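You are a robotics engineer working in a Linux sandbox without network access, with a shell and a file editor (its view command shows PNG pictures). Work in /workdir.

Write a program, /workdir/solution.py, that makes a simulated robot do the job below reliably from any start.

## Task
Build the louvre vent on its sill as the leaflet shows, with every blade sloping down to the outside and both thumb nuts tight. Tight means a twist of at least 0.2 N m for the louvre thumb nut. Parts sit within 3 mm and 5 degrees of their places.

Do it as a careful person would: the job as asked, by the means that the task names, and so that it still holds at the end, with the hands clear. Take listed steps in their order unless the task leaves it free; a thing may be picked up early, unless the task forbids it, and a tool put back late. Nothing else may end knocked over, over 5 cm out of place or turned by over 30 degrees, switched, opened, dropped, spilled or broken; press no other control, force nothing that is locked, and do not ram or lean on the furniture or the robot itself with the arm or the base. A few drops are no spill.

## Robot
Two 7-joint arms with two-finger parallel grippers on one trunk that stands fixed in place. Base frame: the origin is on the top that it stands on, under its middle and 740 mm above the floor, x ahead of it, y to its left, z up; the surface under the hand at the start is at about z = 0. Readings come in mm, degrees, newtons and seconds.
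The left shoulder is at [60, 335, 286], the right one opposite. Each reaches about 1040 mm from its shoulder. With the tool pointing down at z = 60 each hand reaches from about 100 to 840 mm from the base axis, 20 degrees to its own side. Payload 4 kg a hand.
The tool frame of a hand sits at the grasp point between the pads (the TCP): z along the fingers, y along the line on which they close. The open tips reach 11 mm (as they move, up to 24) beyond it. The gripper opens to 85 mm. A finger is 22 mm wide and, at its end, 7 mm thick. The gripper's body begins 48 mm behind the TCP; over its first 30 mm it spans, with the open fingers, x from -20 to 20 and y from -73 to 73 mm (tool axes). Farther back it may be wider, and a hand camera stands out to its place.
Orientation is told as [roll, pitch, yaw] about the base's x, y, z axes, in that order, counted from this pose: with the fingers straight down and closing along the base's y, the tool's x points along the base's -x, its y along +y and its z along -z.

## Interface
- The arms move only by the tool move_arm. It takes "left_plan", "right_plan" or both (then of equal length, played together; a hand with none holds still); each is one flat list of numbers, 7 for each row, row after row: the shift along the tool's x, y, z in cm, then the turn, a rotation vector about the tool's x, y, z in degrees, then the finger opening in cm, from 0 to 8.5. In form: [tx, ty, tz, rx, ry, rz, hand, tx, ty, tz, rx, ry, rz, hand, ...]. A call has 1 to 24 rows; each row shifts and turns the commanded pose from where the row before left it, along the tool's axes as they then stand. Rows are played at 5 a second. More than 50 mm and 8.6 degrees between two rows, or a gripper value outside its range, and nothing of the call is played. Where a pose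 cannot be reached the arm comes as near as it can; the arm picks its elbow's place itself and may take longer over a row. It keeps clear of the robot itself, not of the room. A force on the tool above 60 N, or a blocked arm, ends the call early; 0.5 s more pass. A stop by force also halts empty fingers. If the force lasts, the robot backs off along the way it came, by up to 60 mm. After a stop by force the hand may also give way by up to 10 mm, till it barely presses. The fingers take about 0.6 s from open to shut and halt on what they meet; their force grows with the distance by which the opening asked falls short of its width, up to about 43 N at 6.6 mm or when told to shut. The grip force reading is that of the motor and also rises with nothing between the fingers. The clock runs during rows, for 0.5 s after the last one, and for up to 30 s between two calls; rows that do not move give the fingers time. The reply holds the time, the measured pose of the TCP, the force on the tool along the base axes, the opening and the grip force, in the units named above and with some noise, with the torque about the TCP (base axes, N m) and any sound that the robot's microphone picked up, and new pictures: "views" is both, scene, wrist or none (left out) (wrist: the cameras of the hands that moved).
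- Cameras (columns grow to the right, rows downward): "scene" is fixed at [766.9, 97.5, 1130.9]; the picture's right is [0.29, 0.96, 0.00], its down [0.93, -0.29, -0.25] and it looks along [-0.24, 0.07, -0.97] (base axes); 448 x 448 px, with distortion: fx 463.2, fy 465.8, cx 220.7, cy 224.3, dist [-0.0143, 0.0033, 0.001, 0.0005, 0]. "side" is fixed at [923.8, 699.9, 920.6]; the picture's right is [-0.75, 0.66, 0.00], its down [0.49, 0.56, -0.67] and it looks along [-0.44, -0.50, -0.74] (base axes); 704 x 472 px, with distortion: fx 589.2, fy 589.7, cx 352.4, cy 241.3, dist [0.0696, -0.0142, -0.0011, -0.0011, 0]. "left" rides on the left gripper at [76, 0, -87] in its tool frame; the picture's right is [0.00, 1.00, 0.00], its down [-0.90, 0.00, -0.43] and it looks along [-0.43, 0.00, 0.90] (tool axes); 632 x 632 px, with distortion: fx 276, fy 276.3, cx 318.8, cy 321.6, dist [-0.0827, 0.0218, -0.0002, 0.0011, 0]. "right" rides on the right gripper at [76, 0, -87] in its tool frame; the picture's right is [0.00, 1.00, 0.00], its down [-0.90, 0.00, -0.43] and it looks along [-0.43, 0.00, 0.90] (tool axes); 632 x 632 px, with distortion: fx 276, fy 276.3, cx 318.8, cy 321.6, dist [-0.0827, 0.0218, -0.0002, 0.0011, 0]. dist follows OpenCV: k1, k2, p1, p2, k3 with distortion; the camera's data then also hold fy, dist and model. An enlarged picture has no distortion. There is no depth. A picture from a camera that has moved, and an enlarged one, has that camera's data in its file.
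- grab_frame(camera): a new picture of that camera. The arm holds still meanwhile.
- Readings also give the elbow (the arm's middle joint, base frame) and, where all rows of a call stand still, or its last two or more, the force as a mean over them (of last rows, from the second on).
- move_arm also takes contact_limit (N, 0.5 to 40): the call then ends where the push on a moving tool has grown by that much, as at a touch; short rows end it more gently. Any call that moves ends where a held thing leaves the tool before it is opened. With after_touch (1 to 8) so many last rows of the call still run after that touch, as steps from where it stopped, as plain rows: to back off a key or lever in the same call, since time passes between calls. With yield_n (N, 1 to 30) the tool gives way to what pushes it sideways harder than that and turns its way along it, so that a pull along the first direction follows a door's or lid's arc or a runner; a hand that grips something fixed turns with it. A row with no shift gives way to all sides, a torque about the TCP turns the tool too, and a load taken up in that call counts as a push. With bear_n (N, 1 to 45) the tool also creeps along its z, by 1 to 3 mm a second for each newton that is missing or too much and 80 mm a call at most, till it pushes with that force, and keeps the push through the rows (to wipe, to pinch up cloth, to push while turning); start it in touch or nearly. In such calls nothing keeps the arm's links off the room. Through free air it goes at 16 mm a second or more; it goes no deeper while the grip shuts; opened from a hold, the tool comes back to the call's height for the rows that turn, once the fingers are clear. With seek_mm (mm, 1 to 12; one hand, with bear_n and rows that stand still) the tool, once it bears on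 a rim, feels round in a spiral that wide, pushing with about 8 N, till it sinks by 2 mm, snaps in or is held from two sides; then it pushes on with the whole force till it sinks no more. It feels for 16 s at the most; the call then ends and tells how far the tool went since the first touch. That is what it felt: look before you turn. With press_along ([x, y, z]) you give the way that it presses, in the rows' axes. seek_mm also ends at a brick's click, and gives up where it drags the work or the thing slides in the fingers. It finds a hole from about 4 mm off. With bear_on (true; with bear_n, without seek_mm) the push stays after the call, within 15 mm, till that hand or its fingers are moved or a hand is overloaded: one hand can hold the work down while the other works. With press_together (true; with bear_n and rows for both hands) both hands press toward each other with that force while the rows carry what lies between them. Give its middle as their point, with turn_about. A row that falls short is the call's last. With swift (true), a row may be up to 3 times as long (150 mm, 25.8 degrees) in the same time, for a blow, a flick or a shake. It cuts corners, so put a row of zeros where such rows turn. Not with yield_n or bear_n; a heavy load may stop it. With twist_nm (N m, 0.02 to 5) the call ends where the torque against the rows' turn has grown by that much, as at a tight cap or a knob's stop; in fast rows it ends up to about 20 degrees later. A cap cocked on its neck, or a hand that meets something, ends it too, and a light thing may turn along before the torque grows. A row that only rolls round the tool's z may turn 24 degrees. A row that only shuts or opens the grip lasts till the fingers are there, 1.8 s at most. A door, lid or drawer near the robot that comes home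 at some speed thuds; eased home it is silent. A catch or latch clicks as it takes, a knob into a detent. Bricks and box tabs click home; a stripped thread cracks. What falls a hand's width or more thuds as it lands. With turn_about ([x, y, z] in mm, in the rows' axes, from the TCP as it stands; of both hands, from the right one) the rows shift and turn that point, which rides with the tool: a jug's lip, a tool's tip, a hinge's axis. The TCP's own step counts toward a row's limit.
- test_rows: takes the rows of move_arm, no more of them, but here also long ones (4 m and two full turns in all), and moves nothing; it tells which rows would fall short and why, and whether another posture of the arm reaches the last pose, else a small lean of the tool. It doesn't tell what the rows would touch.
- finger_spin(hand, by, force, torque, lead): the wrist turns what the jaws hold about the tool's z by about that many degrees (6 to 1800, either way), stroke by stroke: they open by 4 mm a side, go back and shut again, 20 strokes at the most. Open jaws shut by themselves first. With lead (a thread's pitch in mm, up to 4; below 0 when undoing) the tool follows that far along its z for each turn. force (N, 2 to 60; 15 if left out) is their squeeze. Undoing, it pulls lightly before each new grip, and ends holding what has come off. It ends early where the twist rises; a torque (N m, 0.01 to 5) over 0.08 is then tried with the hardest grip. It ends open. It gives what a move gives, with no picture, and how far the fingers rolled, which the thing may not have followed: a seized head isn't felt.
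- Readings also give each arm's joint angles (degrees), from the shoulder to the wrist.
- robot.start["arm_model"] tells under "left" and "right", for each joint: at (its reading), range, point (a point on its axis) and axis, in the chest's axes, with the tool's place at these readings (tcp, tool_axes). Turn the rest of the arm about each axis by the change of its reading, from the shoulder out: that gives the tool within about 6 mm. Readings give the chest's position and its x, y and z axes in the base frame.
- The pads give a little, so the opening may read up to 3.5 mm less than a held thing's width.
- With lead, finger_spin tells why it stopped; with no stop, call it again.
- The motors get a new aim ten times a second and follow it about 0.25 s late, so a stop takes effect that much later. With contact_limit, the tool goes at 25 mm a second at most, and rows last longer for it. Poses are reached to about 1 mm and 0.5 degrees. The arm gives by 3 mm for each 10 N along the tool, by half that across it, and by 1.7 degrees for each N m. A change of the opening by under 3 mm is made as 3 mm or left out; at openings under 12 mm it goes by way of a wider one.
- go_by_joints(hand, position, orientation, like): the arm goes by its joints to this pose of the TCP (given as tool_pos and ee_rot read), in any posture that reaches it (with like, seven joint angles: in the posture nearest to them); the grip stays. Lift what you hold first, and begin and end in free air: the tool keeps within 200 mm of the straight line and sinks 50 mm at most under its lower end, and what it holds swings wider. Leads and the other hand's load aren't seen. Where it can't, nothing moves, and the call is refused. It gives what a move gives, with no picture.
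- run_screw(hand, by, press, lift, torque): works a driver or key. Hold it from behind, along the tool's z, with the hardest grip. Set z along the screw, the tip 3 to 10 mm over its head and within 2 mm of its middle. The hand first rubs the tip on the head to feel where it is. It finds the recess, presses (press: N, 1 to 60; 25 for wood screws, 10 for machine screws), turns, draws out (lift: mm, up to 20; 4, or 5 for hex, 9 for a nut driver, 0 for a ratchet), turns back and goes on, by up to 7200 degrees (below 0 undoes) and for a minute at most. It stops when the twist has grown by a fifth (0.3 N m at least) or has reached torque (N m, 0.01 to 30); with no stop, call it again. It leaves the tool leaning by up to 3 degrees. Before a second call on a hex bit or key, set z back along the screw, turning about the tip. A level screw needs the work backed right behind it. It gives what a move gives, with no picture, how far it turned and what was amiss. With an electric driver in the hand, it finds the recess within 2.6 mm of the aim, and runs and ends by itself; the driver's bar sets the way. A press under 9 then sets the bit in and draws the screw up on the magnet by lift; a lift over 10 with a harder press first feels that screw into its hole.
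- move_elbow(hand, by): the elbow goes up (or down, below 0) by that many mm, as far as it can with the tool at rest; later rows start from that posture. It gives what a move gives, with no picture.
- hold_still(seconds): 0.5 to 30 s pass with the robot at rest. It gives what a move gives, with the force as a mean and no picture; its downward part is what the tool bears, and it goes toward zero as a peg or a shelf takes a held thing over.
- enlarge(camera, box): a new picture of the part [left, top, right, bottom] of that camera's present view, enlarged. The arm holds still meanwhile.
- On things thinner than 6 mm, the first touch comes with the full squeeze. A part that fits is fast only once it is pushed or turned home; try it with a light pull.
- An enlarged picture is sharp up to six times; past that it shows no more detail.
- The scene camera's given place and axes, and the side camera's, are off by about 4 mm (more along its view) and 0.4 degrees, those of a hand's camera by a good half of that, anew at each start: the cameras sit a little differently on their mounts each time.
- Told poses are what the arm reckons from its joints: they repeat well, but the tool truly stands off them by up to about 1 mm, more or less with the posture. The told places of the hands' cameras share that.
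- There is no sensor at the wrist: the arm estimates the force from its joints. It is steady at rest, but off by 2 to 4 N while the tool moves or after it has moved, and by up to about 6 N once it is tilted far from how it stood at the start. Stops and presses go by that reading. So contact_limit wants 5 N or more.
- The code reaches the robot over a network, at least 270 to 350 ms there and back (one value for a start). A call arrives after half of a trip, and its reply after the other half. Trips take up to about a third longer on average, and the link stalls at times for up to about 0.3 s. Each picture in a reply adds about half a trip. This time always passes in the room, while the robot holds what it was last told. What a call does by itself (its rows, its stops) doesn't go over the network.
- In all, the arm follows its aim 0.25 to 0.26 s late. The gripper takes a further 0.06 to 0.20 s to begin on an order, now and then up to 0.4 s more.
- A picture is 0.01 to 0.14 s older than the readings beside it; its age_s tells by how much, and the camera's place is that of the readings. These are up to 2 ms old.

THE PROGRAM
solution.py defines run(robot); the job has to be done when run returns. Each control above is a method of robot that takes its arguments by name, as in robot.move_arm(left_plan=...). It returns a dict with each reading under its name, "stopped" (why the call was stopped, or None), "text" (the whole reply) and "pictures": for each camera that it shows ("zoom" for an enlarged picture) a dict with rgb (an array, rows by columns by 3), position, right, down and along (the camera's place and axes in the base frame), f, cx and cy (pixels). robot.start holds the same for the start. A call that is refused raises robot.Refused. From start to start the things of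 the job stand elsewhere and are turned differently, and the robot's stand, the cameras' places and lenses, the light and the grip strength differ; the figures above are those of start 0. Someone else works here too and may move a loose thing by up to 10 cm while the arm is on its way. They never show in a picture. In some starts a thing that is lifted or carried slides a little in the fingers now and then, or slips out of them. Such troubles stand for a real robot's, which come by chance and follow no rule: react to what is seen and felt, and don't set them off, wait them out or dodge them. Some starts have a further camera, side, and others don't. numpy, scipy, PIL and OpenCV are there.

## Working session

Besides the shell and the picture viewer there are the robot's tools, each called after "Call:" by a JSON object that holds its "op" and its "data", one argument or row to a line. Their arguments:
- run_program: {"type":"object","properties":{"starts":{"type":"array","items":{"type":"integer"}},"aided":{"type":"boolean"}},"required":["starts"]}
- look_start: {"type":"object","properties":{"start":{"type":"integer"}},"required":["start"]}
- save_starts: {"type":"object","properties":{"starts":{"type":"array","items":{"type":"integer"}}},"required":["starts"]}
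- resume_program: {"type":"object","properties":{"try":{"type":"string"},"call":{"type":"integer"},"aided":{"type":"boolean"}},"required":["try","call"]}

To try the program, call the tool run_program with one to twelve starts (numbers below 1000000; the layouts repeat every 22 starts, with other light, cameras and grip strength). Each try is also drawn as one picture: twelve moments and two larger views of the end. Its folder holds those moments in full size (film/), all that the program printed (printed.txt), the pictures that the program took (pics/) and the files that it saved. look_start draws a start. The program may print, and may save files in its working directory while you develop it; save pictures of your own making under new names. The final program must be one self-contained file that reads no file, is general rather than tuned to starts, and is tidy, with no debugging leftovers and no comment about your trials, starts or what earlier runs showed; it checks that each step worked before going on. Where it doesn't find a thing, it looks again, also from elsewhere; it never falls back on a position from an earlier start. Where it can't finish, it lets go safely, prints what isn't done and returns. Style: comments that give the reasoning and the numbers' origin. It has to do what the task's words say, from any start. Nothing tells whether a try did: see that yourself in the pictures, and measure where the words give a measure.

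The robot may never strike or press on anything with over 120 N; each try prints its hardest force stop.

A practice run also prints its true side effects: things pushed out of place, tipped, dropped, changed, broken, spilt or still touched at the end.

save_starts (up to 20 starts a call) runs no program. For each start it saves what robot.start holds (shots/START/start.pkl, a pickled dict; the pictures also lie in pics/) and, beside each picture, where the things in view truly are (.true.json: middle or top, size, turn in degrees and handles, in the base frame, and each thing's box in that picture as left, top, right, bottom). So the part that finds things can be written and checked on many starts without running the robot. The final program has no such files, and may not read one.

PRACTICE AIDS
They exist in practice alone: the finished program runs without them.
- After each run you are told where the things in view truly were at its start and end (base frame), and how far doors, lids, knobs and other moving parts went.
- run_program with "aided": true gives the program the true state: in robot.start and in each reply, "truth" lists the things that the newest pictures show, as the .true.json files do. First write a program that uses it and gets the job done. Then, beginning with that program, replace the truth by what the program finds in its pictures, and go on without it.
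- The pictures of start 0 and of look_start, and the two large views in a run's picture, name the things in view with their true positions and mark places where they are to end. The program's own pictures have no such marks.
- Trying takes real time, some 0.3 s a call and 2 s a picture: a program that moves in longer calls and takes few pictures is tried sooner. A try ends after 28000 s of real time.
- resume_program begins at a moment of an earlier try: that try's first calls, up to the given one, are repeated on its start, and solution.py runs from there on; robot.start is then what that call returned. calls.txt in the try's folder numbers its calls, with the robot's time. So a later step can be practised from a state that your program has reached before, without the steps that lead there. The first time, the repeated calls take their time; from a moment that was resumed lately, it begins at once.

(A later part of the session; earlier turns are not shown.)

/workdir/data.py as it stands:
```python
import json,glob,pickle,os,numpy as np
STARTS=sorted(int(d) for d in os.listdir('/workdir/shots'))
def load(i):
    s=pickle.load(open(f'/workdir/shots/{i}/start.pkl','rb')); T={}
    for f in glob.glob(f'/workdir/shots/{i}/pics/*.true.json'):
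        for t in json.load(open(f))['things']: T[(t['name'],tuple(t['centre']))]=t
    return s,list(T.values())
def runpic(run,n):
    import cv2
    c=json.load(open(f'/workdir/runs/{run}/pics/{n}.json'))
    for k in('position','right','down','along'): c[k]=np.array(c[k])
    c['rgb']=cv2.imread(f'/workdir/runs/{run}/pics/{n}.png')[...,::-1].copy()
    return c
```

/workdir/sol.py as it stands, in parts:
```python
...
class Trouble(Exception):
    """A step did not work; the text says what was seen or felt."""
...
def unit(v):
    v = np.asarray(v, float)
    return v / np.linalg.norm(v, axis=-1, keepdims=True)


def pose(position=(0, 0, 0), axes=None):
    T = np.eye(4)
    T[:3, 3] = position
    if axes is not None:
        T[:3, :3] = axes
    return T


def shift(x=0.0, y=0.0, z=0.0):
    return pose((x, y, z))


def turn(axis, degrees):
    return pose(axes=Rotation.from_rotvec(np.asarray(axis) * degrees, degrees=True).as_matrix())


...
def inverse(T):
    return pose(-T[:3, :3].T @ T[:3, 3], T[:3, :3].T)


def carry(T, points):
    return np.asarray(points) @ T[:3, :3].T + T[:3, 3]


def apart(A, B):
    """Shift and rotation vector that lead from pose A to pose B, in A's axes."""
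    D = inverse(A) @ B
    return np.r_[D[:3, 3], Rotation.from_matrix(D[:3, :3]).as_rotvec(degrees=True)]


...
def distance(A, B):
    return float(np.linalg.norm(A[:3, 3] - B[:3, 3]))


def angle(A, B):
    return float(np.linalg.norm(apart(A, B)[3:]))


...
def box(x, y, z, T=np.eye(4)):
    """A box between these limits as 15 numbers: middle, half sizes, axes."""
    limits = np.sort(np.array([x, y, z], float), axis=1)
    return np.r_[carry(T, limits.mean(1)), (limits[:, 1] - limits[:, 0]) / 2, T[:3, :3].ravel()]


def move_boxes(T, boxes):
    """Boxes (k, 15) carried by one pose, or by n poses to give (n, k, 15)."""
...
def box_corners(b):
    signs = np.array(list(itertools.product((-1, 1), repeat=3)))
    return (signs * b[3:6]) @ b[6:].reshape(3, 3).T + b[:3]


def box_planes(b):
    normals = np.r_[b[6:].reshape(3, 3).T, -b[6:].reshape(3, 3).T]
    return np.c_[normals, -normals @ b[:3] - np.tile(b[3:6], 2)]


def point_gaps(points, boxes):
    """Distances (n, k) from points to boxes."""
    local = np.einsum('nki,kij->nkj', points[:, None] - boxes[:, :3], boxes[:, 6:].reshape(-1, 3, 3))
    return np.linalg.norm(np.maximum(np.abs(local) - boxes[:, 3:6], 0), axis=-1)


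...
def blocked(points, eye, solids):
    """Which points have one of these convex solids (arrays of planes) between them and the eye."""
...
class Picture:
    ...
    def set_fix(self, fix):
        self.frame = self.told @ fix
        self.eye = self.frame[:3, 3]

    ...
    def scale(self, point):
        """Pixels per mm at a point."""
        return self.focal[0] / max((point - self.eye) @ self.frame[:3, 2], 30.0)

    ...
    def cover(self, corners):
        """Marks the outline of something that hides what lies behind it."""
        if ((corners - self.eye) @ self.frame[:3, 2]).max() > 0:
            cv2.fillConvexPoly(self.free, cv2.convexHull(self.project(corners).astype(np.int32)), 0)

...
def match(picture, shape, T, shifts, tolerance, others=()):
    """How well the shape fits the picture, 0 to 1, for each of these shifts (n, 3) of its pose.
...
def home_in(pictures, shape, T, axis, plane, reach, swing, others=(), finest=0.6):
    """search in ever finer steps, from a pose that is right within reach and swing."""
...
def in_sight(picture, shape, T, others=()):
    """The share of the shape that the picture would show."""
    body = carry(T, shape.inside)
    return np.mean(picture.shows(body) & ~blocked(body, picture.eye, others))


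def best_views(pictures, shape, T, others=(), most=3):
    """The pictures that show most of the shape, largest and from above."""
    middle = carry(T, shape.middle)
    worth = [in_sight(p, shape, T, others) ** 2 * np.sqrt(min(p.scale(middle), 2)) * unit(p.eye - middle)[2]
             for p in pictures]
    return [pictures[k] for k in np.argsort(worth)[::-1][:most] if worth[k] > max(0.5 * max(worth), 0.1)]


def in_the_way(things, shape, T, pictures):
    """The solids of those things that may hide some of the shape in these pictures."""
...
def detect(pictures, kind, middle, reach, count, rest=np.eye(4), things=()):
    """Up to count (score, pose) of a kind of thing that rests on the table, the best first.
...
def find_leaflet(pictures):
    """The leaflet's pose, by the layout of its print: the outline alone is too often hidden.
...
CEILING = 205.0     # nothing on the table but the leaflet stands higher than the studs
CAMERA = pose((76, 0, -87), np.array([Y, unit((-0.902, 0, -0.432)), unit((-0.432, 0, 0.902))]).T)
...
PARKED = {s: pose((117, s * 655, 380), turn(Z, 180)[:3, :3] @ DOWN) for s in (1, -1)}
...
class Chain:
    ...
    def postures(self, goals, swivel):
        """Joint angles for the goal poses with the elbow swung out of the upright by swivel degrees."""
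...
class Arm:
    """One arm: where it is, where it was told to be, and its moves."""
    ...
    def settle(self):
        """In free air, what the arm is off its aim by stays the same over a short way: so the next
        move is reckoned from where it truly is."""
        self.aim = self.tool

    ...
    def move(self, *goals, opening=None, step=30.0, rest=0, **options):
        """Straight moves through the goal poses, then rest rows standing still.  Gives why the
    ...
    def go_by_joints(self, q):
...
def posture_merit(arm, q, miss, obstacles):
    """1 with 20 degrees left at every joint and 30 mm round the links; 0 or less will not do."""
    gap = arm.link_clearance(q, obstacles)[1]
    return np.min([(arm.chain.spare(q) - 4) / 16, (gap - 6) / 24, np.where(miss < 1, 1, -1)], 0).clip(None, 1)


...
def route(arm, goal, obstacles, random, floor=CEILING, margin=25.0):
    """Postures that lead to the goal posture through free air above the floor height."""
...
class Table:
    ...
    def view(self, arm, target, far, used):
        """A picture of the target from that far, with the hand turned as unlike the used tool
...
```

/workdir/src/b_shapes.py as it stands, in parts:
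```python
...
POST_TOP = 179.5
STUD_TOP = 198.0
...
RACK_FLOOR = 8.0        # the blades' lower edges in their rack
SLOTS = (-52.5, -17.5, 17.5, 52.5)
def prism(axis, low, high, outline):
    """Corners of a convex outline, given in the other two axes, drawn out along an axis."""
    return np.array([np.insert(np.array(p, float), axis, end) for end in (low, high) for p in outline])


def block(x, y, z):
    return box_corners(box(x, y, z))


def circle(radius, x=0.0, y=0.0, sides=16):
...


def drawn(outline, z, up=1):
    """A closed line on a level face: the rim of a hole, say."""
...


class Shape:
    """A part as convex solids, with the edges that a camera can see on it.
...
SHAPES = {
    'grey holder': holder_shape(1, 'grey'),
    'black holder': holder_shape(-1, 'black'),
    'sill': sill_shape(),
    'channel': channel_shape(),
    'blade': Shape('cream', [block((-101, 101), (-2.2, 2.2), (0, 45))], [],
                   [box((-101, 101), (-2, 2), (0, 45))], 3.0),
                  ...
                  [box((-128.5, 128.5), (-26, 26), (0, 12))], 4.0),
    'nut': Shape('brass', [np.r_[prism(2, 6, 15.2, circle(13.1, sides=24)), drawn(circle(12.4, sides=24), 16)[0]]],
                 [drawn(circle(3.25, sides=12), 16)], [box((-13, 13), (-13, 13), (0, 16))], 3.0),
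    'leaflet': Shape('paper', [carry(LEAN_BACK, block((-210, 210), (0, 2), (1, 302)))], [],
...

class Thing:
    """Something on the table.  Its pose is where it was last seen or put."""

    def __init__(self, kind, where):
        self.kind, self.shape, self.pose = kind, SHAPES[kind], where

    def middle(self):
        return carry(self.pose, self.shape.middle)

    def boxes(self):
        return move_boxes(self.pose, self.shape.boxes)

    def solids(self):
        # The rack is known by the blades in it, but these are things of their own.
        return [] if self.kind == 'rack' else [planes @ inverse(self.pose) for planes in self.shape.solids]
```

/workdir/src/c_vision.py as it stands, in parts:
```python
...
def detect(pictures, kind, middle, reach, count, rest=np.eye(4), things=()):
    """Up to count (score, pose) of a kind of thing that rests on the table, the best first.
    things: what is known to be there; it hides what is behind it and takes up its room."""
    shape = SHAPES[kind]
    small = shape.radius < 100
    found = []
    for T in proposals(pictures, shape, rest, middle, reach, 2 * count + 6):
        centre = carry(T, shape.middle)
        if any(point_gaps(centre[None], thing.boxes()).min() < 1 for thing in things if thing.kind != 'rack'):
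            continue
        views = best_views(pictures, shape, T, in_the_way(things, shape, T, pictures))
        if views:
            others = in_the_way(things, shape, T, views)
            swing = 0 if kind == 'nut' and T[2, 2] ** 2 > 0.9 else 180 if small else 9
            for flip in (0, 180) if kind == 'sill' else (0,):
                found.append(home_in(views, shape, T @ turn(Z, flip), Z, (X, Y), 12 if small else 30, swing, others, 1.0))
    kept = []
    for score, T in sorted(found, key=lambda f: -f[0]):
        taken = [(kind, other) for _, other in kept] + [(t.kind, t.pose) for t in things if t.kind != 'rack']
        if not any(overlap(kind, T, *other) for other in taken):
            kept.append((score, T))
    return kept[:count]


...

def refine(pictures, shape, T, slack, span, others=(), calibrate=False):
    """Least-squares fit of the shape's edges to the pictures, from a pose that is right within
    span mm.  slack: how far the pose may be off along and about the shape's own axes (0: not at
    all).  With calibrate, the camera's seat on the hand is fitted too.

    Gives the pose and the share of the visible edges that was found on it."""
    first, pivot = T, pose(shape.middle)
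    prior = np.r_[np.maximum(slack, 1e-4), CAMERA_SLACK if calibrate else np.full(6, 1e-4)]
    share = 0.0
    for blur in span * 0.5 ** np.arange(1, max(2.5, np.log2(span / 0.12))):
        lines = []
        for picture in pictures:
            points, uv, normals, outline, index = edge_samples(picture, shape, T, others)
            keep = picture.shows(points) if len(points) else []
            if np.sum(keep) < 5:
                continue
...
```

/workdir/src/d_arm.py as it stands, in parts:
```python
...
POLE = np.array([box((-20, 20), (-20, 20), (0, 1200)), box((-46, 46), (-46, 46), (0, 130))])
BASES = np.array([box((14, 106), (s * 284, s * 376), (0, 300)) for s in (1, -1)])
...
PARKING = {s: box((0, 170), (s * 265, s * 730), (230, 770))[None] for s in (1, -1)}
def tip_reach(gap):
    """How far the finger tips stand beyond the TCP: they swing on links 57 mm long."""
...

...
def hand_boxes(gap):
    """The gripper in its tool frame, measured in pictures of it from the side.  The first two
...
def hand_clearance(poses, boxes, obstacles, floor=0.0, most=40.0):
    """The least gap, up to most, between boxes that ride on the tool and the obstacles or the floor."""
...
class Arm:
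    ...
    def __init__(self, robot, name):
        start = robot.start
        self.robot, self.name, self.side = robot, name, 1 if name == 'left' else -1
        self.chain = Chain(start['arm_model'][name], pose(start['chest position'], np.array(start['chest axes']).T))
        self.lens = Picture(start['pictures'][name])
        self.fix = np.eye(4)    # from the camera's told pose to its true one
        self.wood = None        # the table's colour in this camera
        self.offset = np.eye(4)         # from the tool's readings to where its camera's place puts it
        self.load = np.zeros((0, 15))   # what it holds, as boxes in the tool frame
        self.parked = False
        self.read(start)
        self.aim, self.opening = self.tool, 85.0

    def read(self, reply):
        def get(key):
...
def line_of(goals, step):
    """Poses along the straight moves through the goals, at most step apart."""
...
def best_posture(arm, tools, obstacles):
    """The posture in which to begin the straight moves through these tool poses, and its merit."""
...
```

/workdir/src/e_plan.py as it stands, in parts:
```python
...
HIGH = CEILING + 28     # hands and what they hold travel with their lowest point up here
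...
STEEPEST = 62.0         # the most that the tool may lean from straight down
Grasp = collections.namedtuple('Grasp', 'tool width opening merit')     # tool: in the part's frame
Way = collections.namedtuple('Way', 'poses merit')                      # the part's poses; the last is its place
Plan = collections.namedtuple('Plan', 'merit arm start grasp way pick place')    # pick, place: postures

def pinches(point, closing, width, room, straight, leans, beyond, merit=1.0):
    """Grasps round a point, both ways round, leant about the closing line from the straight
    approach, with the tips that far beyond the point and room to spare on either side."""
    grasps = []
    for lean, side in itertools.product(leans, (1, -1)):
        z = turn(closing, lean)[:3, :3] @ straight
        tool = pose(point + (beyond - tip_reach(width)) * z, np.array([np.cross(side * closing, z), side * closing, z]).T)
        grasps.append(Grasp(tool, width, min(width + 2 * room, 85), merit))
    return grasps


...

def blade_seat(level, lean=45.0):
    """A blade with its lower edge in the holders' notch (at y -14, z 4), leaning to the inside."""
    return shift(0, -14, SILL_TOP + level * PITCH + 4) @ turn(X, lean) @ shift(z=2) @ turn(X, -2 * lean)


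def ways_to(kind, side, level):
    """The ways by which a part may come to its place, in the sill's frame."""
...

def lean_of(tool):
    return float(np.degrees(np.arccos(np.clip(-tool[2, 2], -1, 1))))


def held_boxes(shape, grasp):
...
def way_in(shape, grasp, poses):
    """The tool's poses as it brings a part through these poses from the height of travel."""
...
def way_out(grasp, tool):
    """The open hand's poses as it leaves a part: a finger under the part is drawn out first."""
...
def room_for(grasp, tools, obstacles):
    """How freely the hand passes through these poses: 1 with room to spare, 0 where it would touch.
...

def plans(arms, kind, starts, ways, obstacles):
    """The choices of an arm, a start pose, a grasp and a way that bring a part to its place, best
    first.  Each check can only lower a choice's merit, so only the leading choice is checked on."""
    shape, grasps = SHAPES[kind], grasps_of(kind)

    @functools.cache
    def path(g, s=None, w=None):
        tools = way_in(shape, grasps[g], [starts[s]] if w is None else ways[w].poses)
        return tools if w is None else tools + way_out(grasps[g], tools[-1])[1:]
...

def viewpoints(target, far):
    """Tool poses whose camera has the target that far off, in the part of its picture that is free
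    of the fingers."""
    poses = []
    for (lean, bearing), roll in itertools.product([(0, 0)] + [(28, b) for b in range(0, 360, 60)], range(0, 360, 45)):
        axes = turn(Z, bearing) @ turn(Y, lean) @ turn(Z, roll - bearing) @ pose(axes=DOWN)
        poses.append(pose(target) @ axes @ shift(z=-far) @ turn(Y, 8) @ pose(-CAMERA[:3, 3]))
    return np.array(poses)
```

View /workdir/runs/014_start8/film.png

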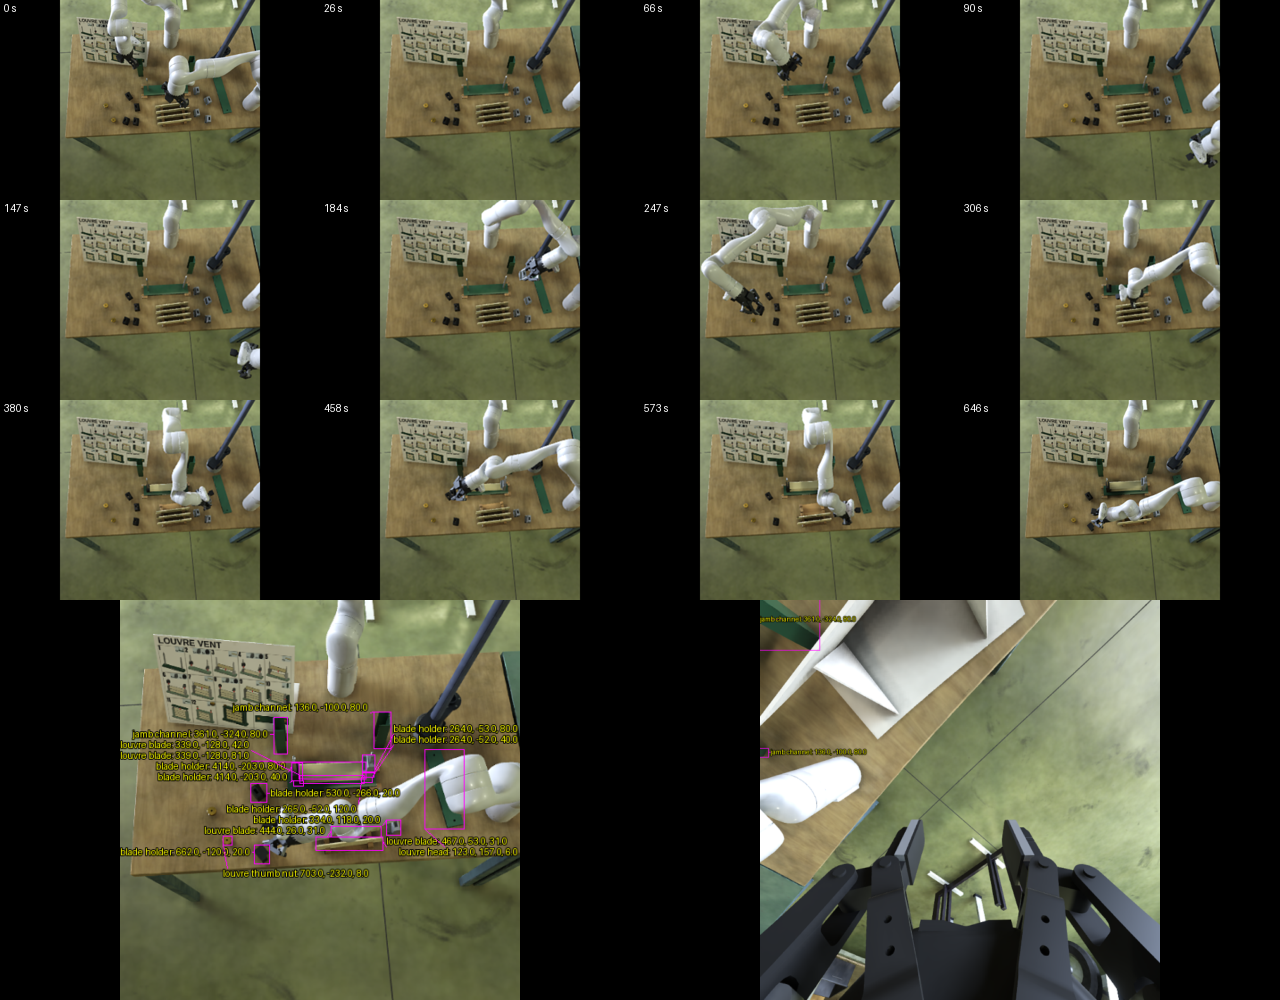

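```bash
cd /workdir
python3 - <<'E'
p='src/b_shapes.py'; s=open(p).read()
s=s.replace("block((-101, 101), (-2.2, 2.2), (0, 45))","block((-101, 101), (-2.25, 2.25), (0, 45))")
s=s.replace("""    'nut': Shape('brass', [np.r_[prism(2, 6, 15.2, circle(13.1, sides=24)), drawn(circle(12.4, sides=24), 16)[0]]],
                 [drawn(circle(3.25, sides=12), 16)], [box((-13, 13), (-13, 13), (0, 16))], 3.0),""",
"""    'nut': Shape('brass', [np.r_[prism(2, 6, 15.2, circle(13.1, sides=24)), drawn(circle(12.4, sides=24), 16)[0]],
                           prism(2, 0, 6, circle(7))],
                 [drawn(circle(3.25, sides=12), 16), drawn(circle(3.25, sides=12), 0, -1)],
                 [box((-13, 13), (-13, 13), (0, 16))], 3.0),""")
s=s.replace('''class Thing:
''','''def resting(kind):
    """The poses in which a part can lie on the table, its middle over the origin; upright first."""
    shape = SHAPES[kind]
    downs = {'holder': (-Z, X, -X, Y, -Y, Z), 'nut': (-Z, X, Z), 'channel': (-Z, X, -X, Y), 'blade': (-Y,)}
    poses = [pose(axes=Rotation.align_vectors([-Z], [down])[0].as_matrix()) @ pose(-shape.middle)
             for down in downs.get(kind.split()[-1], (-Z,))]
    return [shift(z=-carry(T, shape.corners)[:, 2].min()) @ T for T in poses]


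def twins(kind, T):
    """The poses that look just like this one, but call for other grasps."""
    turns = {'blade': (X, (0, 180)), 'channel': (X, (0, 180)), 'nut': (Z, range(0, 180, 30))}
    axis, angles = turns.get(kind, (Z, (0,)))
    return [T @ pose(SHAPES[kind].middle) @ turn(axis, a) @ pose(-SHAPES[kind].middle) for a in angles]


def quarter_turns(kind, T):
    """0 for a part that stands upright, 1 on its side, 2 on its head.  A blade is used as it lies."""
    return 0 if kind == 'blade' else min(round(np.arccos(U[2, 2].clip(-1, 1)) * 2 / np.pi) for U in twins(kind, T))


def spins_freely(kind, T):
    return kind == 'nut' and T[2, 2] ** 2 > 0.9


class Thing:
''')
s=s.replace("""        self.kind, self.shape, self.pose = kind, SHAPES[kind], where
""","""        self.kind, self.shape, self.pose = kind, SHAPES[kind], where
        self.faint = False      # it was once taken for gone while it was there
""")
open(p,'w').write(s)

p='src/c_vision.py'; s=open(p).read()
s=s.replace("swing = 0 if kind == 'nut' and T[2, 2] ** 2 > 0.9 else 180 if small else 9","swing = 0 if spins_freely(kind, T) else 180 if shape.radius < 40 else 12")
s=s.replace('''def refine(pictures, shape, T, slack, span, others=(), calibrate=False):
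    """Least-squares fit of the shape's edges to the pictures, from a pose that is right within
    span mm.  slack: how far the pose may be off along and about the shape's own axes (0: not at
    all).  With calibrate, the camera's seat on the hand is fitted too.

    Gives the pose and the share of the visible edges that was found on it."""
    first, pivot = T, pose(shape.middle)
''','''def refine(pictures, shape, T, slack, span, others=(), frame=None, calibrate=False):
    """Least-squares fit of the shape's edges to the pictures, from a pose that is right within
    span mm.  slack: how far the pose may be off (0: not at all) along and about the axes of frame,
    else its own through its middle.  With calibrate, the camera's seat on the hand is fitted too.

    Gives the pose and the share of the visible edges that was found on it."""
    first, pivot = T, pose(shape.middle) if frame is None else inverse(T) @ frame
''')
open(p,'w').write(s)

p='src/d_arm.py'; s=open(p).read()
s=s.replace("""        self.parked = False
        self.read(start)""","""        self.back = []                  # the poses through which it gets back to the height of travel
        self.parked = False
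        self.read(start)""")
open(p,'w').write(s)

p='src/e_plan.py'; s=open(p).read()
old=s[s.index("def pinches("):s.index("def blade_seat")]
new='''def pinches(point, closing, width, straight, leans, beyond, merit=1.0, aside=0.0, room=8.0):
    """Grasps round a point, both ways round, leant about the closing line from the straight
    approach, with the tips that far beyond the point and room to spare on either side."""
    grasps = []
    for lean, side in itertools.product(leans, (1, -1)):
        z = turn(closing, lean)[:3, :3] @ straight
        x = np.cross(closing, z)
        tool = pose(point + (beyond - tip_reach(width)) * z + aside * x, np.array([side * x, side * closing, z]).T)
        grasps.append(Grasp(tool, width, width + 2 * room, merit))
    return grasps


@functools.cache
def grasps_of(kind, fitting):
    """The ways to hold a part for fitting it, or else all: the others right a fallen part."""
    around, spare = range(0, 360, 15), []
    if kind.endswith('holder'):
        grasps = pinches(20 * Z, Y, 40, -Z, range(-90, 91, 5), 8)
        point = np.array([SHAPES[kind].middle[0], 0, 18])
        spare = pinches(point, Y, 40, -Z, around, 5, 0.8) + pinches(point + (0, 6, -5), X, 31, -Z, around, 4, 0.6)
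    elif kind == 'blade':
        grasps = [g for x in (0, -25, 25, -50, 50) for lean in (0, -15, 15, -30, 30)
                  for g in pinches(x * X + 35 * Z, Y, 4.5, -Z, [lean], 10, 1 - abs(x) / 150 - abs(lean) / 150)]
        # Lying flat it is taken by its edges, with the tips a millimetre above the table.
        grasps += [g for x in (0, -25, 25) for g in pinches(x * X + 22.5 * Z, Z, 45, -Y, [0], 1.2, 0.4 - abs(x) / 200, room=5)]
    elif kind == 'channel':
        grasps = pinches(np.array([-3, 0, 145]), Y, 45, -Z, range(-30, 31, 15), 15)
        spare = pinches(np.array([0, 0, 135]), Y, 45, -Z, around, 5, 0.8)
        spare += [g for y in (-10, 10) for g in pinches(np.array([0, y, 135]), X, 32, -Z, np.sign(y) * np.array([-30, -45, -60]), 5, 0.6)]
    elif kind == 'head':
        # Held 20 mm off its middle, one of its holes is in the hand camera's view.
        grasps = [g for x in (-20, 20) for g in pinches(x * X + 6 * Z, Y, 52, -Z, [0], 3.5) if g.tool[0, 0] * x > 0]
    else:
        grasps = pinches(11 * Z, Y, 26.4, -Z, [0], 7)
        spare = pinches(11 * Z, Y, 26.4, -Z, around, 3, 0.8)
        spare += [g for aside in (-7, 7) for g in pinches(11 * Z, Y, 26.4, -Z, around, 1, 0.4, aside)]
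    return [g for g in grasps + ([] if fitting else spare)
            if hand_clearance(g.tool[None], hand_boxes(g.width)[6:], SHAPES[kind].boxes, -np.inf)[0] > 3]


'''
s=s.replace(old,new)
s=s.replace('''def lean_of(tool):''','''def way_down(T):
    """The way by which a part is set down on the table."""
    return Way([shift(z=25) @ T, T], 1.0)


def lean_of(tool):''')
old=s[s.index("def plans("):s.index("def viewpoints")]
new='''def plans(arms, part, grasps, starts, ways, things, loose):
    """The choices of an arm, a start pose, a grasp and a way that bring a part to its place, best
    first.  Each check can only lower a choice's merit, so only the leading choice is checked on."""
    obstacles = np.concatenate([POLE] + [t.boxes() for t in things if t is not part])
    movable = np.concatenate([POLE] + [t.boxes() for t in loose if t is not part])
    ways = [way for way in ways if hand_clearance(line_of([shift(z=HIGH) @ way.poses[0]] + way.poses, 20),
                                                  part.shape.boxes, movable, -np.inf).min() > 4]

    @functools.cache
    def path(g, s=None, w=None):
        tools = way_in(part.shape, grasps[g], [starts[s]] if w is None else ways[w].poses)
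        return tools if w is None else tools + way_out(grasps[g], tools[-1])[1:]

    @functools.cache
    def room(g, **end):
        return room_for(grasps[g], path(g, **end), np.r_[obstacles, BASES])

    @functools.cache
    def posture(a, g, **end):
        other = PARKING[-arms[a].side]
        q, merit = best_posture(arms[a], path(g, **end), np.r_[obstacles, other])
        return q, merit * room_for(grasps[g], path(g, **end), other)

    choices = []
    for g, grasp in enumerate(grasps):
        leans = [[lean_of(T @ grasp.tool) for T in poses] for poses in (starts, [way.poses[-1] for way in ways])]
        for (s, first), (w, _) in itertools.product(*([(k, v) for k, v in enumerate(x) if v < STEEPEST] for x in leans)):
            choices += [(-grasp.merit * ways[w].merit * (1 - (first / 100) ** 2), 0, a, s, g, w) for a in range(len(arms))]
    heapq.heapify(choices)
    while choices:
        merit, checked, a, s, g, w = heapq.heappop(choices)
        if checked == -4:
            yield Plan(-merit, arms[a], starts[s], grasps[g], ways[w], posture(a, g, s=s)[0], posture(a, g, w=w)[0])
            continue
        # The end with fewer poses goes first: one check there tells about many choices.
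        end = {'s': s} if (checked % 2 == 0) == (len(starts) <= len(ways)) else {'w': w}
        factor = room(g, **end) if checked > -2 else np.sqrt(max(posture(a, g, **end)[1], 0))
        if factor > 0:
            heapq.heappush(choices, (merit * factor, checked - 1, a, s, g, w))


'''
s=s.replace(old,new)
s=s.replace("shift(z=2) @ turn(X, -2 * lean)","shift(z=2) @ turn(X, -2 * lean)")
open(p,'w').write(s)
E
grep -n "blade_seat" src/*.py | head; cat t9.py
```

```text
src/e_plan.py:54:def blade_seat(level, lean=45.0):
src/e_plan.py:65:        return [Way([shift(z=40) @ blade_seat(level, lean) @ turn(Z, yaw), blade_seat(level, lean) @ turn(Z, yaw)], merit)
src/g_build.py:131:            part.pose = self.sill.pose @ blade_seat(level)
# offline planner feasibility over the layouts
import sys,time
from data import *; from sol import *
from t5 import Fake
np.set_printoptions(precision=0,suppress=True,linewidth=170)
fixed=pickle.load(open('fixed.pkl','rb'))
fixed[6]['sill']=shift(228,88)@turn(Z,45); fixed[7]['leaflet']=fixed[6]['leaflet']
def world(i):
    s,Tr=load(i); S=fixed[i]['sill']; parts=[]
    for t in Tr:
        c=t['centre']; T=shift(c[0],c[1])@turn(Z,t['yaw']); n=t['name']
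        if 'holder' in n:
            side=np.sign(carry(inverse(S),c)[0]); parts.append(Thing('grey holder' if side>0 else 'black holder',T@shift(5.5*side)))
        elif 'blade' in n: parts.append(Thing('blade',T@shift(z=8)))
        elif 'channel' in n: parts.append(Thing('channel',T))
        elif 'head' in n: parts.append(Thing('head',T))
        elif 'nut' in n: parts.append(Thing('nut',T))
    bl=[p for p in parts if p.kind=='blade']
    R=pose(np.mean([b.pose[:3,3] for b in bl],0)*[1,1,0],bl[0].pose[:3,:3])
    return s,S,parts,[Thing('sill',S),Thing('leaflet',fixed[i]['leaflet']),Thing('rack',R)]
if __name__=='__main__':
  for i in map(int,sys.argv[1:]):
    s,S,parts,fx=world(i); arms=[Arm(Fake(s),h) for h in('left','right')]; done=[]
    steps=[x for l in range(4) for x in(('grey holder',1,l),('black holder',-1,l),('blade',0,l))]+[('channel',1,0),('channel',-1,0),('head',0,0),('nut',1,0),('nut',-1,0)]
    out=[]; t0=time.time()
    for kind,side,l in steps:
        cand=[p for p in parts if p.kind==kind and (p not in done or kind=='nut')]
        if not cand: out.append('none'); continue
        ways=[Way([S@T for T in w.poses],w.merit) for w in ways_to(kind,side,l)]
        def obst(part): return np.concatenate([POLE]+[t.boxes() for t in parts+fx if t is not part])
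        pls=[(next(plans(arms,kind,[p.pose],ways,obst(p)),None),p) for p in cand]; pl,pp=max(pls,key=lambda x:x[0].merit if x[0] else 0)
        if pl is None: out.append(kind[:5]+':XXXX'); p=cand[0]
        else: out.append(f'{kind[:5]}:{pl.arm.name[0]}{pl.merit:.2f}/{lean_of(pl.way.poses[-1]@pl.grasp.tool):.0f}'); p=pp
        if kind!='nut': p.pose=ways[0].poses[-1]; done.append(p)
    print(i,' '.join(out),round(time.time()-t0),flush=True)
```

```bash
cd /workdir && sed -i 's/@ turn(X, lean) @ shift(z=2) @/@ turn(X, lean) @ shift(z=2.25) @/' src/e_plan.py && cat > src/f_job.py <<'E'
# ---------------------------------------------------------------------------- knowing the table

KIT = {'channel': 2, 'head': 1, 'grey holder': 4, 'black holder': 4, 'nut': 2}
LEAFLET_TOP = 265.0
# Scores of match: a part that is there gives 0.35 to 0.85, bare table or another thing under 0.25.
SURE, LIKELY, GONE = 0.45, 0.25, 0.15


class Table:
    """What is where on the table, and the arms' ways above it."""

    def __init__(self, robot):
        self.robot = robot
        self.arms = [Arm(robot, 'left'), Arm(robot, 'right')]
        self.random = np.random.default_rng(0)
        self.things = []        # all that is known, but for what a hand holds
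        self.loose = []         # those of them that are still to be fitted
        self.missing = []       # parts to be looked for, with the pose in which they were last known
        self.floor = LEAFLET_TOP    # the height that travel keeps above; lower once the leaflet is found
        self.sill = None
        self.spots = None       # places that are surely on the table

    def others(self, thing):
        return [t for t in self.things if t is not thing]

    def obstacles(self):
        return np.concatenate([POLE] + [t.boxes() for t in self.things])

    def hiding(self, thing, pictures):
        return in_the_way(self.others(thing), thing.shape, thing.pose, pictures)

    def add(self, part):
        self.things.append(part)
        self.loose.append(part)

    def remove(self, part):
        self.things = self.others(part)
        self.loose = [t for t in self.loose if t is not part]

    def lose(self, part):
        self.remove(part)
        self.missing.append(part)

    def other_arm(self, arm):
        return self.arms[arm is self.arms[0]]

    def travel(self, arm, posture):
        """Takes the arm to a posture above all things, the other arm having made room."""
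        self.park(self.other_arm(arm))
        self.swing(arm, posture)

    def swing(self, arm, posture):
        obstacles = np.r_[self.obstacles(), self.other_arm(arm).boxes()]
        for q in route(arm, posture, obstacles, self.random, self.floor):
            arm.go_by_joints(q)

    def park(self, arm):
        if not arm.parked:
            self.swing(arm, best_posture(arm, [PARKED[arm.side]], POLE)[0])
            arm.parked = True

    def look(self, arm, around=None):
        """A picture from the hand, with what the robot hides in it marked."""
        picture = arm.picture(around)
        own = move_boxes(arm.tool, np.r_[hand_boxes(round(arm.gap))[:7], arm.load])
        pole = [box((-20, 20), (-20, 20), (z, z + 100)) for z in range(0, 800, 100)]
        for b in np.r_[own, self.other_arm(arm).boxes(), BASES, POLE[1:], pole]:
            picture.cover(box_corners(b))
        return picture

    def views(self, arm, target, far, count, size=None):
        """Pictures of the target from that far, with the hand turned differently for each; with a
        size, enlarged to take in so many mm round it.  Fewer if the arm cannot get there."""
        obstacles = np.r_[self.obstacles(), PARKING[-arm.side]]
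        poses = viewpoints(target, far)
        poses = poses[hand_clearance(poses, hand_boxes(85), np.r_[obstacles, BASES], self.floor) > 28]
        eyes = (poses @ CAMERA)[:, :3, 3]
        clear = np.array([not blocked(target[None], eye, [s for t in self.things if point_gaps(target[None], t.boxes()).min() > 5
                                                         for s in t.solids()])[0] for eye in eyes])
        pictures = []
        if len(poses):
            q, miss = arm.chain.postures(poses, np.zeros(len(poses)))
            merit = posture_merit(arm, q, miss, obstacles)
            fresh = np.array([300 - 3 * lean_of(T) for T in poses]) - np.abs(q[:, 6]) / 10 + self.random.uniform(0, 5, len(q))
            while len(pictures) < count and merit.max() > 0.3:
                best = np.argmax((merit > 0.3) * merit * fresh * np.where(clear, 1, 0.2))
                merit[best] = 0
                self.travel(arm, q[best])
                pictures.append(self.look(arm, size and target + block(*[(-size, size)] * 3)))
                unlike = [angle(T, poses[best]) + np.linalg.norm(eye - eyes[best]) / 3 for T, eye in zip(poses, eyes)]
                fresh = np.minimum(fresh, unlike) if len(pictures) > 1 else np.array(unlike)
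        return pictures

    def close_views(self, target, size=None):
        """Three pictures of a place, by the arm that is nearest or already at work."""
        pictures = []
        for arm in sorted(self.arms, key=lambda a: np.linalg.norm(target - a.chain.shoulder) + 200 * a.parked):
            pictures += self.views(arm, target, 360, 3 - len(pictures), size)
        return pictures

    def overview(self, arm, places):
        return [p for x, y in places for p in self.views(arm, np.array([x, arm.side * y, 0]), 460, 1)]

    def survey(self):
        """Finds the sill, the leaflet and all parts, and the cameras' true seats on the hands."""
        for arm in self.arms:
            if arm.tool[2, 3] < 330:
                arm.move(pose(np.r_[arm.tool[:2, 3], 330], arm.tool[:3, :3]), contact_limit=15)
        # A picture from 460 mm up takes in half a metre square or more: four cover what the arms reach.
        seen = {arm: self.overview(arm, ((280, 130), (480, 330))) for arm in self.arms}
        found = detect(sum(seen.values(), []), 'sill', (350, 0), 550, 1)
        if not found:
            raise Trouble('the sill is nowhere to be seen')
        self.sill = Thing('sill', found[0][1])
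        self.things.append(self.sill)
        for arm in self.arms[::-1]:
            seen[arm] += self.views(arm, self.sill.middle(), 330, 4)
            self.calibrate(arm, seen[arm])
        pictures = sum(seen.values(), [])
        leaflet, lead = find_leaflet(pictures)
        leaflet, share = refine(pictures, SHAPES['leaflet'], leaflet, (8, 8, 0, 0, 0, 3), 14)
        self.note('leaflet', lead, share, apart(np.eye(4), leaflet))
        self.things.append(Thing('leaflet', leaflet))
        self.floor = CEILING
        for kind, count in [('rack', 1), *KIT.items()]:
            found = detect(pictures, kind, self.sill.middle(), 560, count + 1, things=self.things)
            self.note(kind, [round(s, 2) for s, _ in found])
            for score, T in found[:count]:
                if kind == 'rack':
                    self.things.append(Thing(kind, T))
                    for y in SLOTS:
                        self.add(Thing('blade', T @ shift(0, y, RACK_FLOOR)))
                elif score > SURE:
                    self.add(Thing(kind, T))
                else:
                    self.missing.append(Thing(kind, T))
            if kind != 'rack':
                self.missing += [Thing(kind, self.sill.pose) for _ in range(count - len(found))]
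        for part in self.loose:
            self.locate(part, best_views(pictures, part.shape, part.pose, self.hiding(part, pictures)), 4)
        self.hunt()
        # Whatever lies between the things that stand on the table is table too.
        hull = ConvexHull([t.middle()[:2] for t in self.things]).equations
        grid = np.array(list(itertools.product(range(0, 900, 20), range(-600, 600, 20), [0.0])))
        self.spots = grid[(grid[:, :2] @ hull[:, :2].T + hull[:, 2]).max(1) < 0]

    def calibrate(self, arm, pictures):
        """Fits the sill and the camera's seat together: seen from all sides, only the true seat
        puts the sill in one place."""
        shape = self.sill.shape
        fits = []
        for flip in (0, 180):
            for picture in pictures:
                picture.set_fix(np.eye(4))
            T = home_in(pictures, shape, self.sill.pose @ turn(Z, flip), Z, (X, Y), 9, 2, finest=1.5)[1]
            T, share = refine(pictures, shape, T, (5, 5, 0.5, 0, 0, 2), 8, calibrate=True)
            fits.append((share, T, inverse(pictures[0].told) @ pictures[0].frame))
        share, self.sill.pose, arm.fix = max(fits, key=lambda f: f[0])
        self.note('calibration', arm.name, [round(f[0], 2) for f in fits], apart(np.eye(4), self.sill.pose), apart(np.eye(4), arm.fix))
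        for picture in pictures:
            picture.set_fix(arm.fix)

    def note(self, *what):
        pass

    def debug(self, *what):
        pass

    def locate(self, part, pictures, reach):
        """Fits a resting part within reach of where it was.  False if it is not there."""
        if not pictures:
            return False
        others = self.hiding(part, pictures)
        turns = not spins_freely(part.kind, part.pose)
        score, T = home_in(pictures, part.shape, part.pose, Z, (X, Y), reach, turns * np.degrees(reach / part.shape.radius), others)
        T, share = refine(pictures, part.shape, T, (2, 2, 0, 0, 0, 2 * turns), 2, others, pose(part.middle()))
        self.note('locate', part.kind, score, share, apart(part.pose, T))
        if score > LIKELY and share > 0.6:
            part.pose = T
            return True
        return False

    def watch(self, pictures):
        """Notes as missing each loose part whose place these pictures show without it."""
        near = np.array(list(itertools.product((-2, 0, 2), (-2, 0, 2), [0])))
        for part in [t for t in self.loose if not t.faint]:
            others = self.hiding(part, pictures)
            scores = [match(p, part.shape, part.pose, near, 1.5 / p.scale(part.middle()) + 1, others).max() for p in pictures
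                      if p.scale(part.middle()) > 0.5 and in_sight(p, part.shape, part.pose, others) > 0.7]
            if scores and max(scores) < 2 * GONE:
                self.note('watch', part.kind, part.middle(), max(scores))
            if scores and max(scores) < GONE:
                self.lose(part)

    def hunt(self):
        """Looks for the missing parts: where they were last, then round there, then everywhere."""
        for part in list(self.missing):
            if part in self.missing:
                middle = part.middle() * [1, 1, 0]
                pictures = self.close_views(middle + 20 * Z)
                self.watch(pictures)
                self.pick_out(pictures, middle, 260)
        if self.missing:
            places = ((200, 100), (400, 100), (620, 120), (600, 380), (350, 420))
            pictures = [p for arm in self.arms for p in self.overview(arm, places)]
            self.watch(pictures)
            self.pick_out(pictures, (400, 0), 640)

    def pick_out(self, pictures, middle, reach):
        """Goes to what looks like a missing part in these pictures, and takes a close look."""
        tried = []
        for part in list(self.missing):
            found = [f for rest in resting(part.kind) for f in detect(pictures, part.kind, middle, reach, 2, rest, self.things)]
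            self.note('hunt', part.kind, [(round(s, 2), carry(T, part.shape.middle).round()) for s, T in found])
            for score, T in sorted(found, key=lambda f: -f[0]):
                place = carry(T, part.shape.middle)
                if score > GONE and not any(k == part.kind and np.linalg.norm(place - p) < 25 for k, p in tried):
                    tried.append((part.kind, place))
                    if self.identify(part, place):
                        break

    def identify(self, part, place):
        """Tells from close by whether the part is at this place, and how it lies."""
        shape = part.shape
        pictures = self.close_views(place, 0.7 * shape.radius + 15)
        if not pictures:
            return False
        others = in_the_way(self.things, shape, pose(place - shape.middle), pictures)
        fits = [home_in(pictures, shape, pose(place * [1, 1, 0]) @ rest, Z, (X, Y), 14,
                        0 if spins_freely(part.kind, rest) else 180, others) for rest in resting(part.kind)]
        score, T = max(fits, key=lambda f: f[0])
        self.note('identify', part.kind, [round(s, 2) for s, _ in fits], apart(np.eye(4), T))
        for picture in pictures:
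            self.debug(picture, part.kind, T, others)
        was, part.pose = part.pose, T
        if score > LIKELY and self.locate(part, pictures, 2):
            part.faint = distance(was, part.pose) < 5
            self.missing.remove(part)
            self.add(part)
            return True
        part.pose = was
        return False


E
cat > src/g_build.py <<'E'
# ------------------------------------------------------------------------------------- building

STEPS = [step for level in range(4) for step in (('grey holder', 1, level), ('black holder', -1, level), ('blade', 0, level))]
STEPS += [('channel', 1, 0), ('channel', -1, 0), ('head', 0, 0), ('nut', 1, 0), ('nut', -1, 0)]
GUARD = 14      # N: ends a move through what should be free air; the reading itself is off by up to 6
TOUCH = 8       # N: the least that is surely a touch


class Job(Table):
    """The steps of the leaflet."""

    # Choosing what to move where.

    def plans(self, part, starts, ways, fitting, without=None):
        starts = [U for T in starts for U in twins(part.kind, T)]
        return plans(self.arms, part, grasps_of(part.kind, fitting), starts, ways, self.others(without),
                     [t for t in self.loose if t is not without])

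    def free_spots(self, part):
        """Places on the table with room for this part and a hand, the roomiest first."""
        obstacles = np.concatenate([POLE, BASES] + [t.boxes() for t in self.others(part)])
        size = np.linalg.norm(part.shape.corners[:, :2] - part.shape.middle[:2], axis=1).max()
        room = np.minimum(point_gaps(self.spots, obstacles).min(1), point_gaps(self.spots + 120 * Z, obstacles).min(1))
        spots = []
        for k in np.argsort(-room):
            if room[k] > min(size, 40) + 8 and all(np.linalg.norm(self.spots[k] - spot) > 70 for spot in spots):
                spots.append(self.spots[k])
        return spots[:8]

    def relay(self, part, ways):
        """A plan that sets the part down where it can be taken better, and more upright if it has
        fallen over; or None.  It is worth as much as its worse half."""
        lying = quarter_turns(part.kind, part.pose)
        rests = [T for T in resting(part.kind) if quarter_turns(part.kind, T) == max(lying - 1, 0)]
        fixed = np.concatenate([t.boxes() for t in self.others(part)])
        best = None
        for spot in self.free_spots(part):
            def laid(rests):
                poses = [pose(spot) @ turn(Z, yaw) @ T for T in rests for yaw in range(0, 360, 45)]
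                return [T for T in poses if hand_clearance(T[None], part.shape.boxes, fixed, -np.inf)[0] > 8]

            goals = ways if lying < 2 else [way_down(T) for T in laid(resting(part.kind)[:1])]
            onward = {}
            for plan in itertools.islice(self.plans(part, laid(rests), goals, lying < 2), 30):
                onward.setdefault(plan.start.tobytes(), way_down(plan.start)._replace(merit=np.sqrt(plan.merit)))
            plan = next(self.plans(part, [part.pose], list(onward.values()), False), None)
            if plan and (not best or plan.merit > best.merit):
                best = plan
            if best and best.merit > 0.2:
                break
        return best

    def make_room(self, part, ways):
        """A neighbour that stands in the part's way and a plan that moves it off; or None."""
        def gap(other):
            return min(np.linalg.norm(other.middle() - p) for p in (part.middle(), ways[0].poses[-1][:3, 3]))

        for other in sorted((t for t in self.loose if t is not part and t.kind != 'blade'), key=gap)[:4]:
            if next(self.plans(part, [part.pose], ways, True, other), None):
                spots = sorted(self.free_spots(other), key=lambda spot: -np.linalg.norm(spot - other.middle()))
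                goals = [way_down(pose(spot) @ turn(Z, yaw) @ resting(other.kind)[0]) for spot in spots[:3] for yaw in range(0, 360, 45)]
                plan = next(self.plans(other, [other.pose], goals, False), None)
                if plan:
                    return other, plan
        return None

    def choose(self, kind, ways):
        """What to move next toward this step: a part, its plan, and whether that is the step itself."""
        parts = [t for t in self.loose if t.kind == kind]
        options = [(part, next(self.plans(part, [part.pose], ways, True), None)) for part in parts]
        options = [(part, plan, True) for part, plan in options if plan]
        if options and kind == 'blade':
            # The blade next to the sill goes first: the louvre soon stands in the hand's way.
            return min(options, key=lambda o: distance(o[0].pose, self.sill.pose) + 500 * (o[1].merit < 0.1))
        if options:
            return max(options, key=lambda o: o[1].merit)
        for part in sorted(parts, key=lambda t: quarter_turns(kind, t.pose)):
            plan = self.relay(part, ways)
            if plan:
                return part, plan, False
        for part in parts:
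            other = self.make_room(part, ways)
            if other:
                return *other, False
        raise Trouble(f'no way to fit a {kind}' if parts else f'no {kind} is to be found')

    # Moving a part.

    def go(self, arm, *goals, **options):
        """A move that should touch nothing."""
        stopped = arm.move(*goals, contact_limit=GUARD, **options)
        if stopped:
            raise Trouble(f'the {arm.name} hand was stopped: {stopped}')

    def back_out(self, arm):
        """Takes the hand back to the height of travel by the way that it came."""
        while arm.back:
            if all(arm.move(arm.back[-1], contact_limit=force) for force in (GUARD, 25, 35)):
                raise Trouble(f'the {arm.name} hand is stuck')
            arm.back.pop()

    def look_round(self, arm):
        """A picture before the hand goes down.  Someone may have moved something into its way."""
        picture, known = self.look(arm), len(self.missing)
        self.watch([picture])
        if len(self.missing) > known:
            raise Trouble(f'a {self.missing[-1].kind} is not where it was')
        return picture

    def holds(self, arm, grasp):
        return grasp.width - min(4.5, grasp.width / 2) < arm.gap < grasp.width + 2

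    def pick(self, part, plan):
        arm, grasp = plan.arm, plan.grasp
        part.pose = plan.start
        self.travel(arm, plan.pick)
        arm.back = [arm.tool]
        for height, reach in ((55, 6), (0, 4)):
            if not self.locate(part, [self.look_round(arm)], reach):
                self.lose(part)
                raise Trouble(f'the {part.kind} is not where it was')
            arm.settle()
            arm.back.append(arm.tool)
            stopped = arm.move(shift(z=height) @ part.pose @ grasp.tool, opening=grasp.opening, contact_limit=GUARD)
            if stopped:
                self.lose(part)
                raise Trouble(f'the hand met something over the {part.kind}: {stopped}')
        arm.move(opening=max(grasp.width - 8, 0), rest=1)
        if not self.holds(arm, grasp):
            gap = arm.gap
            arm.move(opening=grasp.opening, rest=1)
            self.lose(part)
            raise Trouble(f'the fingers closed to {gap} mm on the {part.kind}')
        self.remove(part)
        arm.load = held_boxes(part.shape, grasp)
        arm.back = [way_in(part.shape, grasp, [part.pose])[0]]

    def measure(self, arm, part, grasp):
        """The part's pose in the fingers.  It can have slid and turned only along the pads."""
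        shape, corners = part.shape, carry(inverse(grasp.tool), part.shape.corners)
        edge_on = grasp.width < 10
        # Of a blade the camera sees only the upper edge, whose width tells the depth: that takes the
        # strongest enlargement, at the near end and next to the pads.
        spots = [[(x, 0, corners[:, 2].min())] for x in (corners[:, 0].max() - 4, 30)] if edge_on else [corners]
        pictures = [arm.picture(carry(arm.tool, spot)) for spot in spots]
        fingers = [box_planes(b) for b in move_boxes(arm.tool, hand_boxes(grasp.width)[:7])]
        T, (x, y, z) = arm.tool @ inverse(grasp.tool), arm.tool[:3, :3].T
        if edge_on:
            score = 0
            T, share = refine(pictures, shape, T, (4, 0.5, 3, 0.3, 3, 0.3), 3, fingers, arm.tool)
        else:
            score, T = home_in(pictures, shape, T, y, (x, z), 7, 10, fingers, 0.4)
            T, share = refine(pictures, shape, T, (1.5, 0.5, 1.5, 0.3, 2, 0.3), 1.5, fingers, arm.tool)
        self.note('held', part.kind, score, share, apart(np.eye(4), inverse(arm.tool) @ T @ grasp.tool))
        for picture in pictures:
            self.debug(picture, part.kind, T, fingers)
        if share < 0.5:
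            raise Trouble(f'the {part.kind} is not seen in the fingers')
        return inverse(arm.tool) @ T

    def sill_error(self, picture):
        """How far this picture puts the sill from its known place.  What the arm reckons in this
        posture is off by as much, so goals near the sill are moved alike."""
        T, share = refine([picture], self.sill.shape, self.sill.pose, (1, 1, 0.4, 0, 0, 0.1), 2, self.hiding(self.sill, [picture]))
        self.note('sill', share, apart(self.sill.pose, T))
        return T @ inverse(self.sill.pose) if share > 0.5 else np.eye(4)

    def place(self, part, plan, fitting):
        arm, grasp = plan.arm, plan.grasp
        self.travel(arm, plan.place)
        error = self.sill_error(self.look_round(arm)) if fitting else np.eye(4)
        held = self.measure(arm, part, grasp)
        entry, seat = (error @ T @ inverse(held) for T in plan.way.poses)
        arm.back = [arm.tool]
        arm.settle()
        self.go(arm, entry)
        arm.back.append(entry)
        arm.settle()
        (getattr(self, 'fit_' + part.kind.split()[-1]) if fitting else self.set_down)(arm, entry, seat)
        self.note('at seat', apart(np.eye(4), inverse(self.sill.pose) @ inverse(error) @ arm.tool @ held)[:3], apart(seat @ held, arm.tool @ held))
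        arm.move(opening=grasp.opening, rest=1)
        arm.load = arm.load[:0]
        part.pose = plan.way.poses[-1]
        self.add(part)
        arm.back = way_out(grasp, arm.tool)[:0:-1]

    def carry(self, part, plan, fitting):
        """Brings a part to its place.  One that will not go there is put back."""
        arm = plan.arm
        self.pick(part, plan)
        undo = plan._replace(way=way_down(part.pose), place=plan.pick)
        for goal, fit in ((plan, fitting), (plan, fitting), (undo, False), (undo, False)):
            try:
                self.back_out(arm)
                if self.holds(arm, plan.grasp):
                    self.place(part, goal, fit)
                    break
            except Trouble as trouble:
                print(f'{part.kind}: {trouble}')
            if not self.holds(arm, plan.grasp):
                break
        self.back_out(arm)
        if goal is undo or len(arm.load):
            raise Trouble(f'the {part.kind} did not get to its place')

    def set_down(self, arm, entry, seat):
        arm.move(shift(z=-2) @ seat, step=2, contact_limit=TOUCH)

    def fit_holder(self, arm, entry, seat):
        on = shift(z=POST_TOP - 10 - STUD_TOP - 4) @ entry
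        self.go(arm, on, step=2)
        arm.move(shift(z=3) @ seat, contact_limit=20)
        arm.move(shift(z=-1.5) @ seat, step=1, contact_limit=TOUCH)

    def fit_blade(self, arm, entry, seat):
        self.go(arm, shift(z=5) @ seat, step=3)
        arm.move(shift(z=-1.5) @ seat, step=1, contact_limit=TOUCH)

    def fit_channel(self, arm, entry, seat):
        inward = unit((seat - entry)[:3, 3] * [1, 1, 0])
        arm.move(pose(inward * 1.5 + Z * 1.5) @ seat, step=2, contact_limit=TOUCH)
        arm.move(shift(z=-3) @ arm.aim, step=1, contact_limit=TOUCH)

    def fit_head(self, arm, entry, seat):
        arm.move(shift(z=-2) @ seat, step=2, contact_limit=10)

    def fit_nut(self, arm, entry, seat):
        arm.move(shift(z=-10) @ entry, step=1, contact_limit=TOUCH)
        arm.read(self.robot.finger_spin(hand=arm.name, by=720, force=20, torque=0.3, lead=1))
        arm.settle()

    def check(self, arm, part):
        picture = self.look(arm)
        T = self.sill_error(picture) @ part.pose
        U, share = refine([picture], part.shape, T, (1, 1, 2, 1, 1, 1), 4, self.hiding(part, [picture]))
        self.note('check', share, apart(T, U))
        self.debug(picture, part.kind, U, self.hiding(part, [picture]))

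    def step(self, kind, side, level):
        ways = [Way([self.sill.pose @ T for T in way.poses], way.merit) for way in ways_to(kind, side, level)]
        for _ in range(8):
            try:
                part, plan, fitting = self.choose(kind, ways)
                self.note('PLAN', part.kind, fitting, side, level, plan.arm.name, plan.merit, 'lean', lean_of(plan.start @ plan.grasp.tool), lean_of(plan.way.poses[-1] @ plan.grasp.tool), part.middle())
                self.carry(part, plan, fitting)
                if fitting:
                    if kind == 'blade':
                        part.pose = self.sill.pose @ blade_seat(level)
                    self.loose.remove(part)
                    self.check(plan.arm, part)
                    return
            except Trouble as trouble:
                print(f'{kind}: {trouble}')
                for arm in self.arms:
                    self.back_out(arm)
                self.hunt()
        raise Trouble(f'the {kind} could not be fitted')


E
```

```text
(no output)
```

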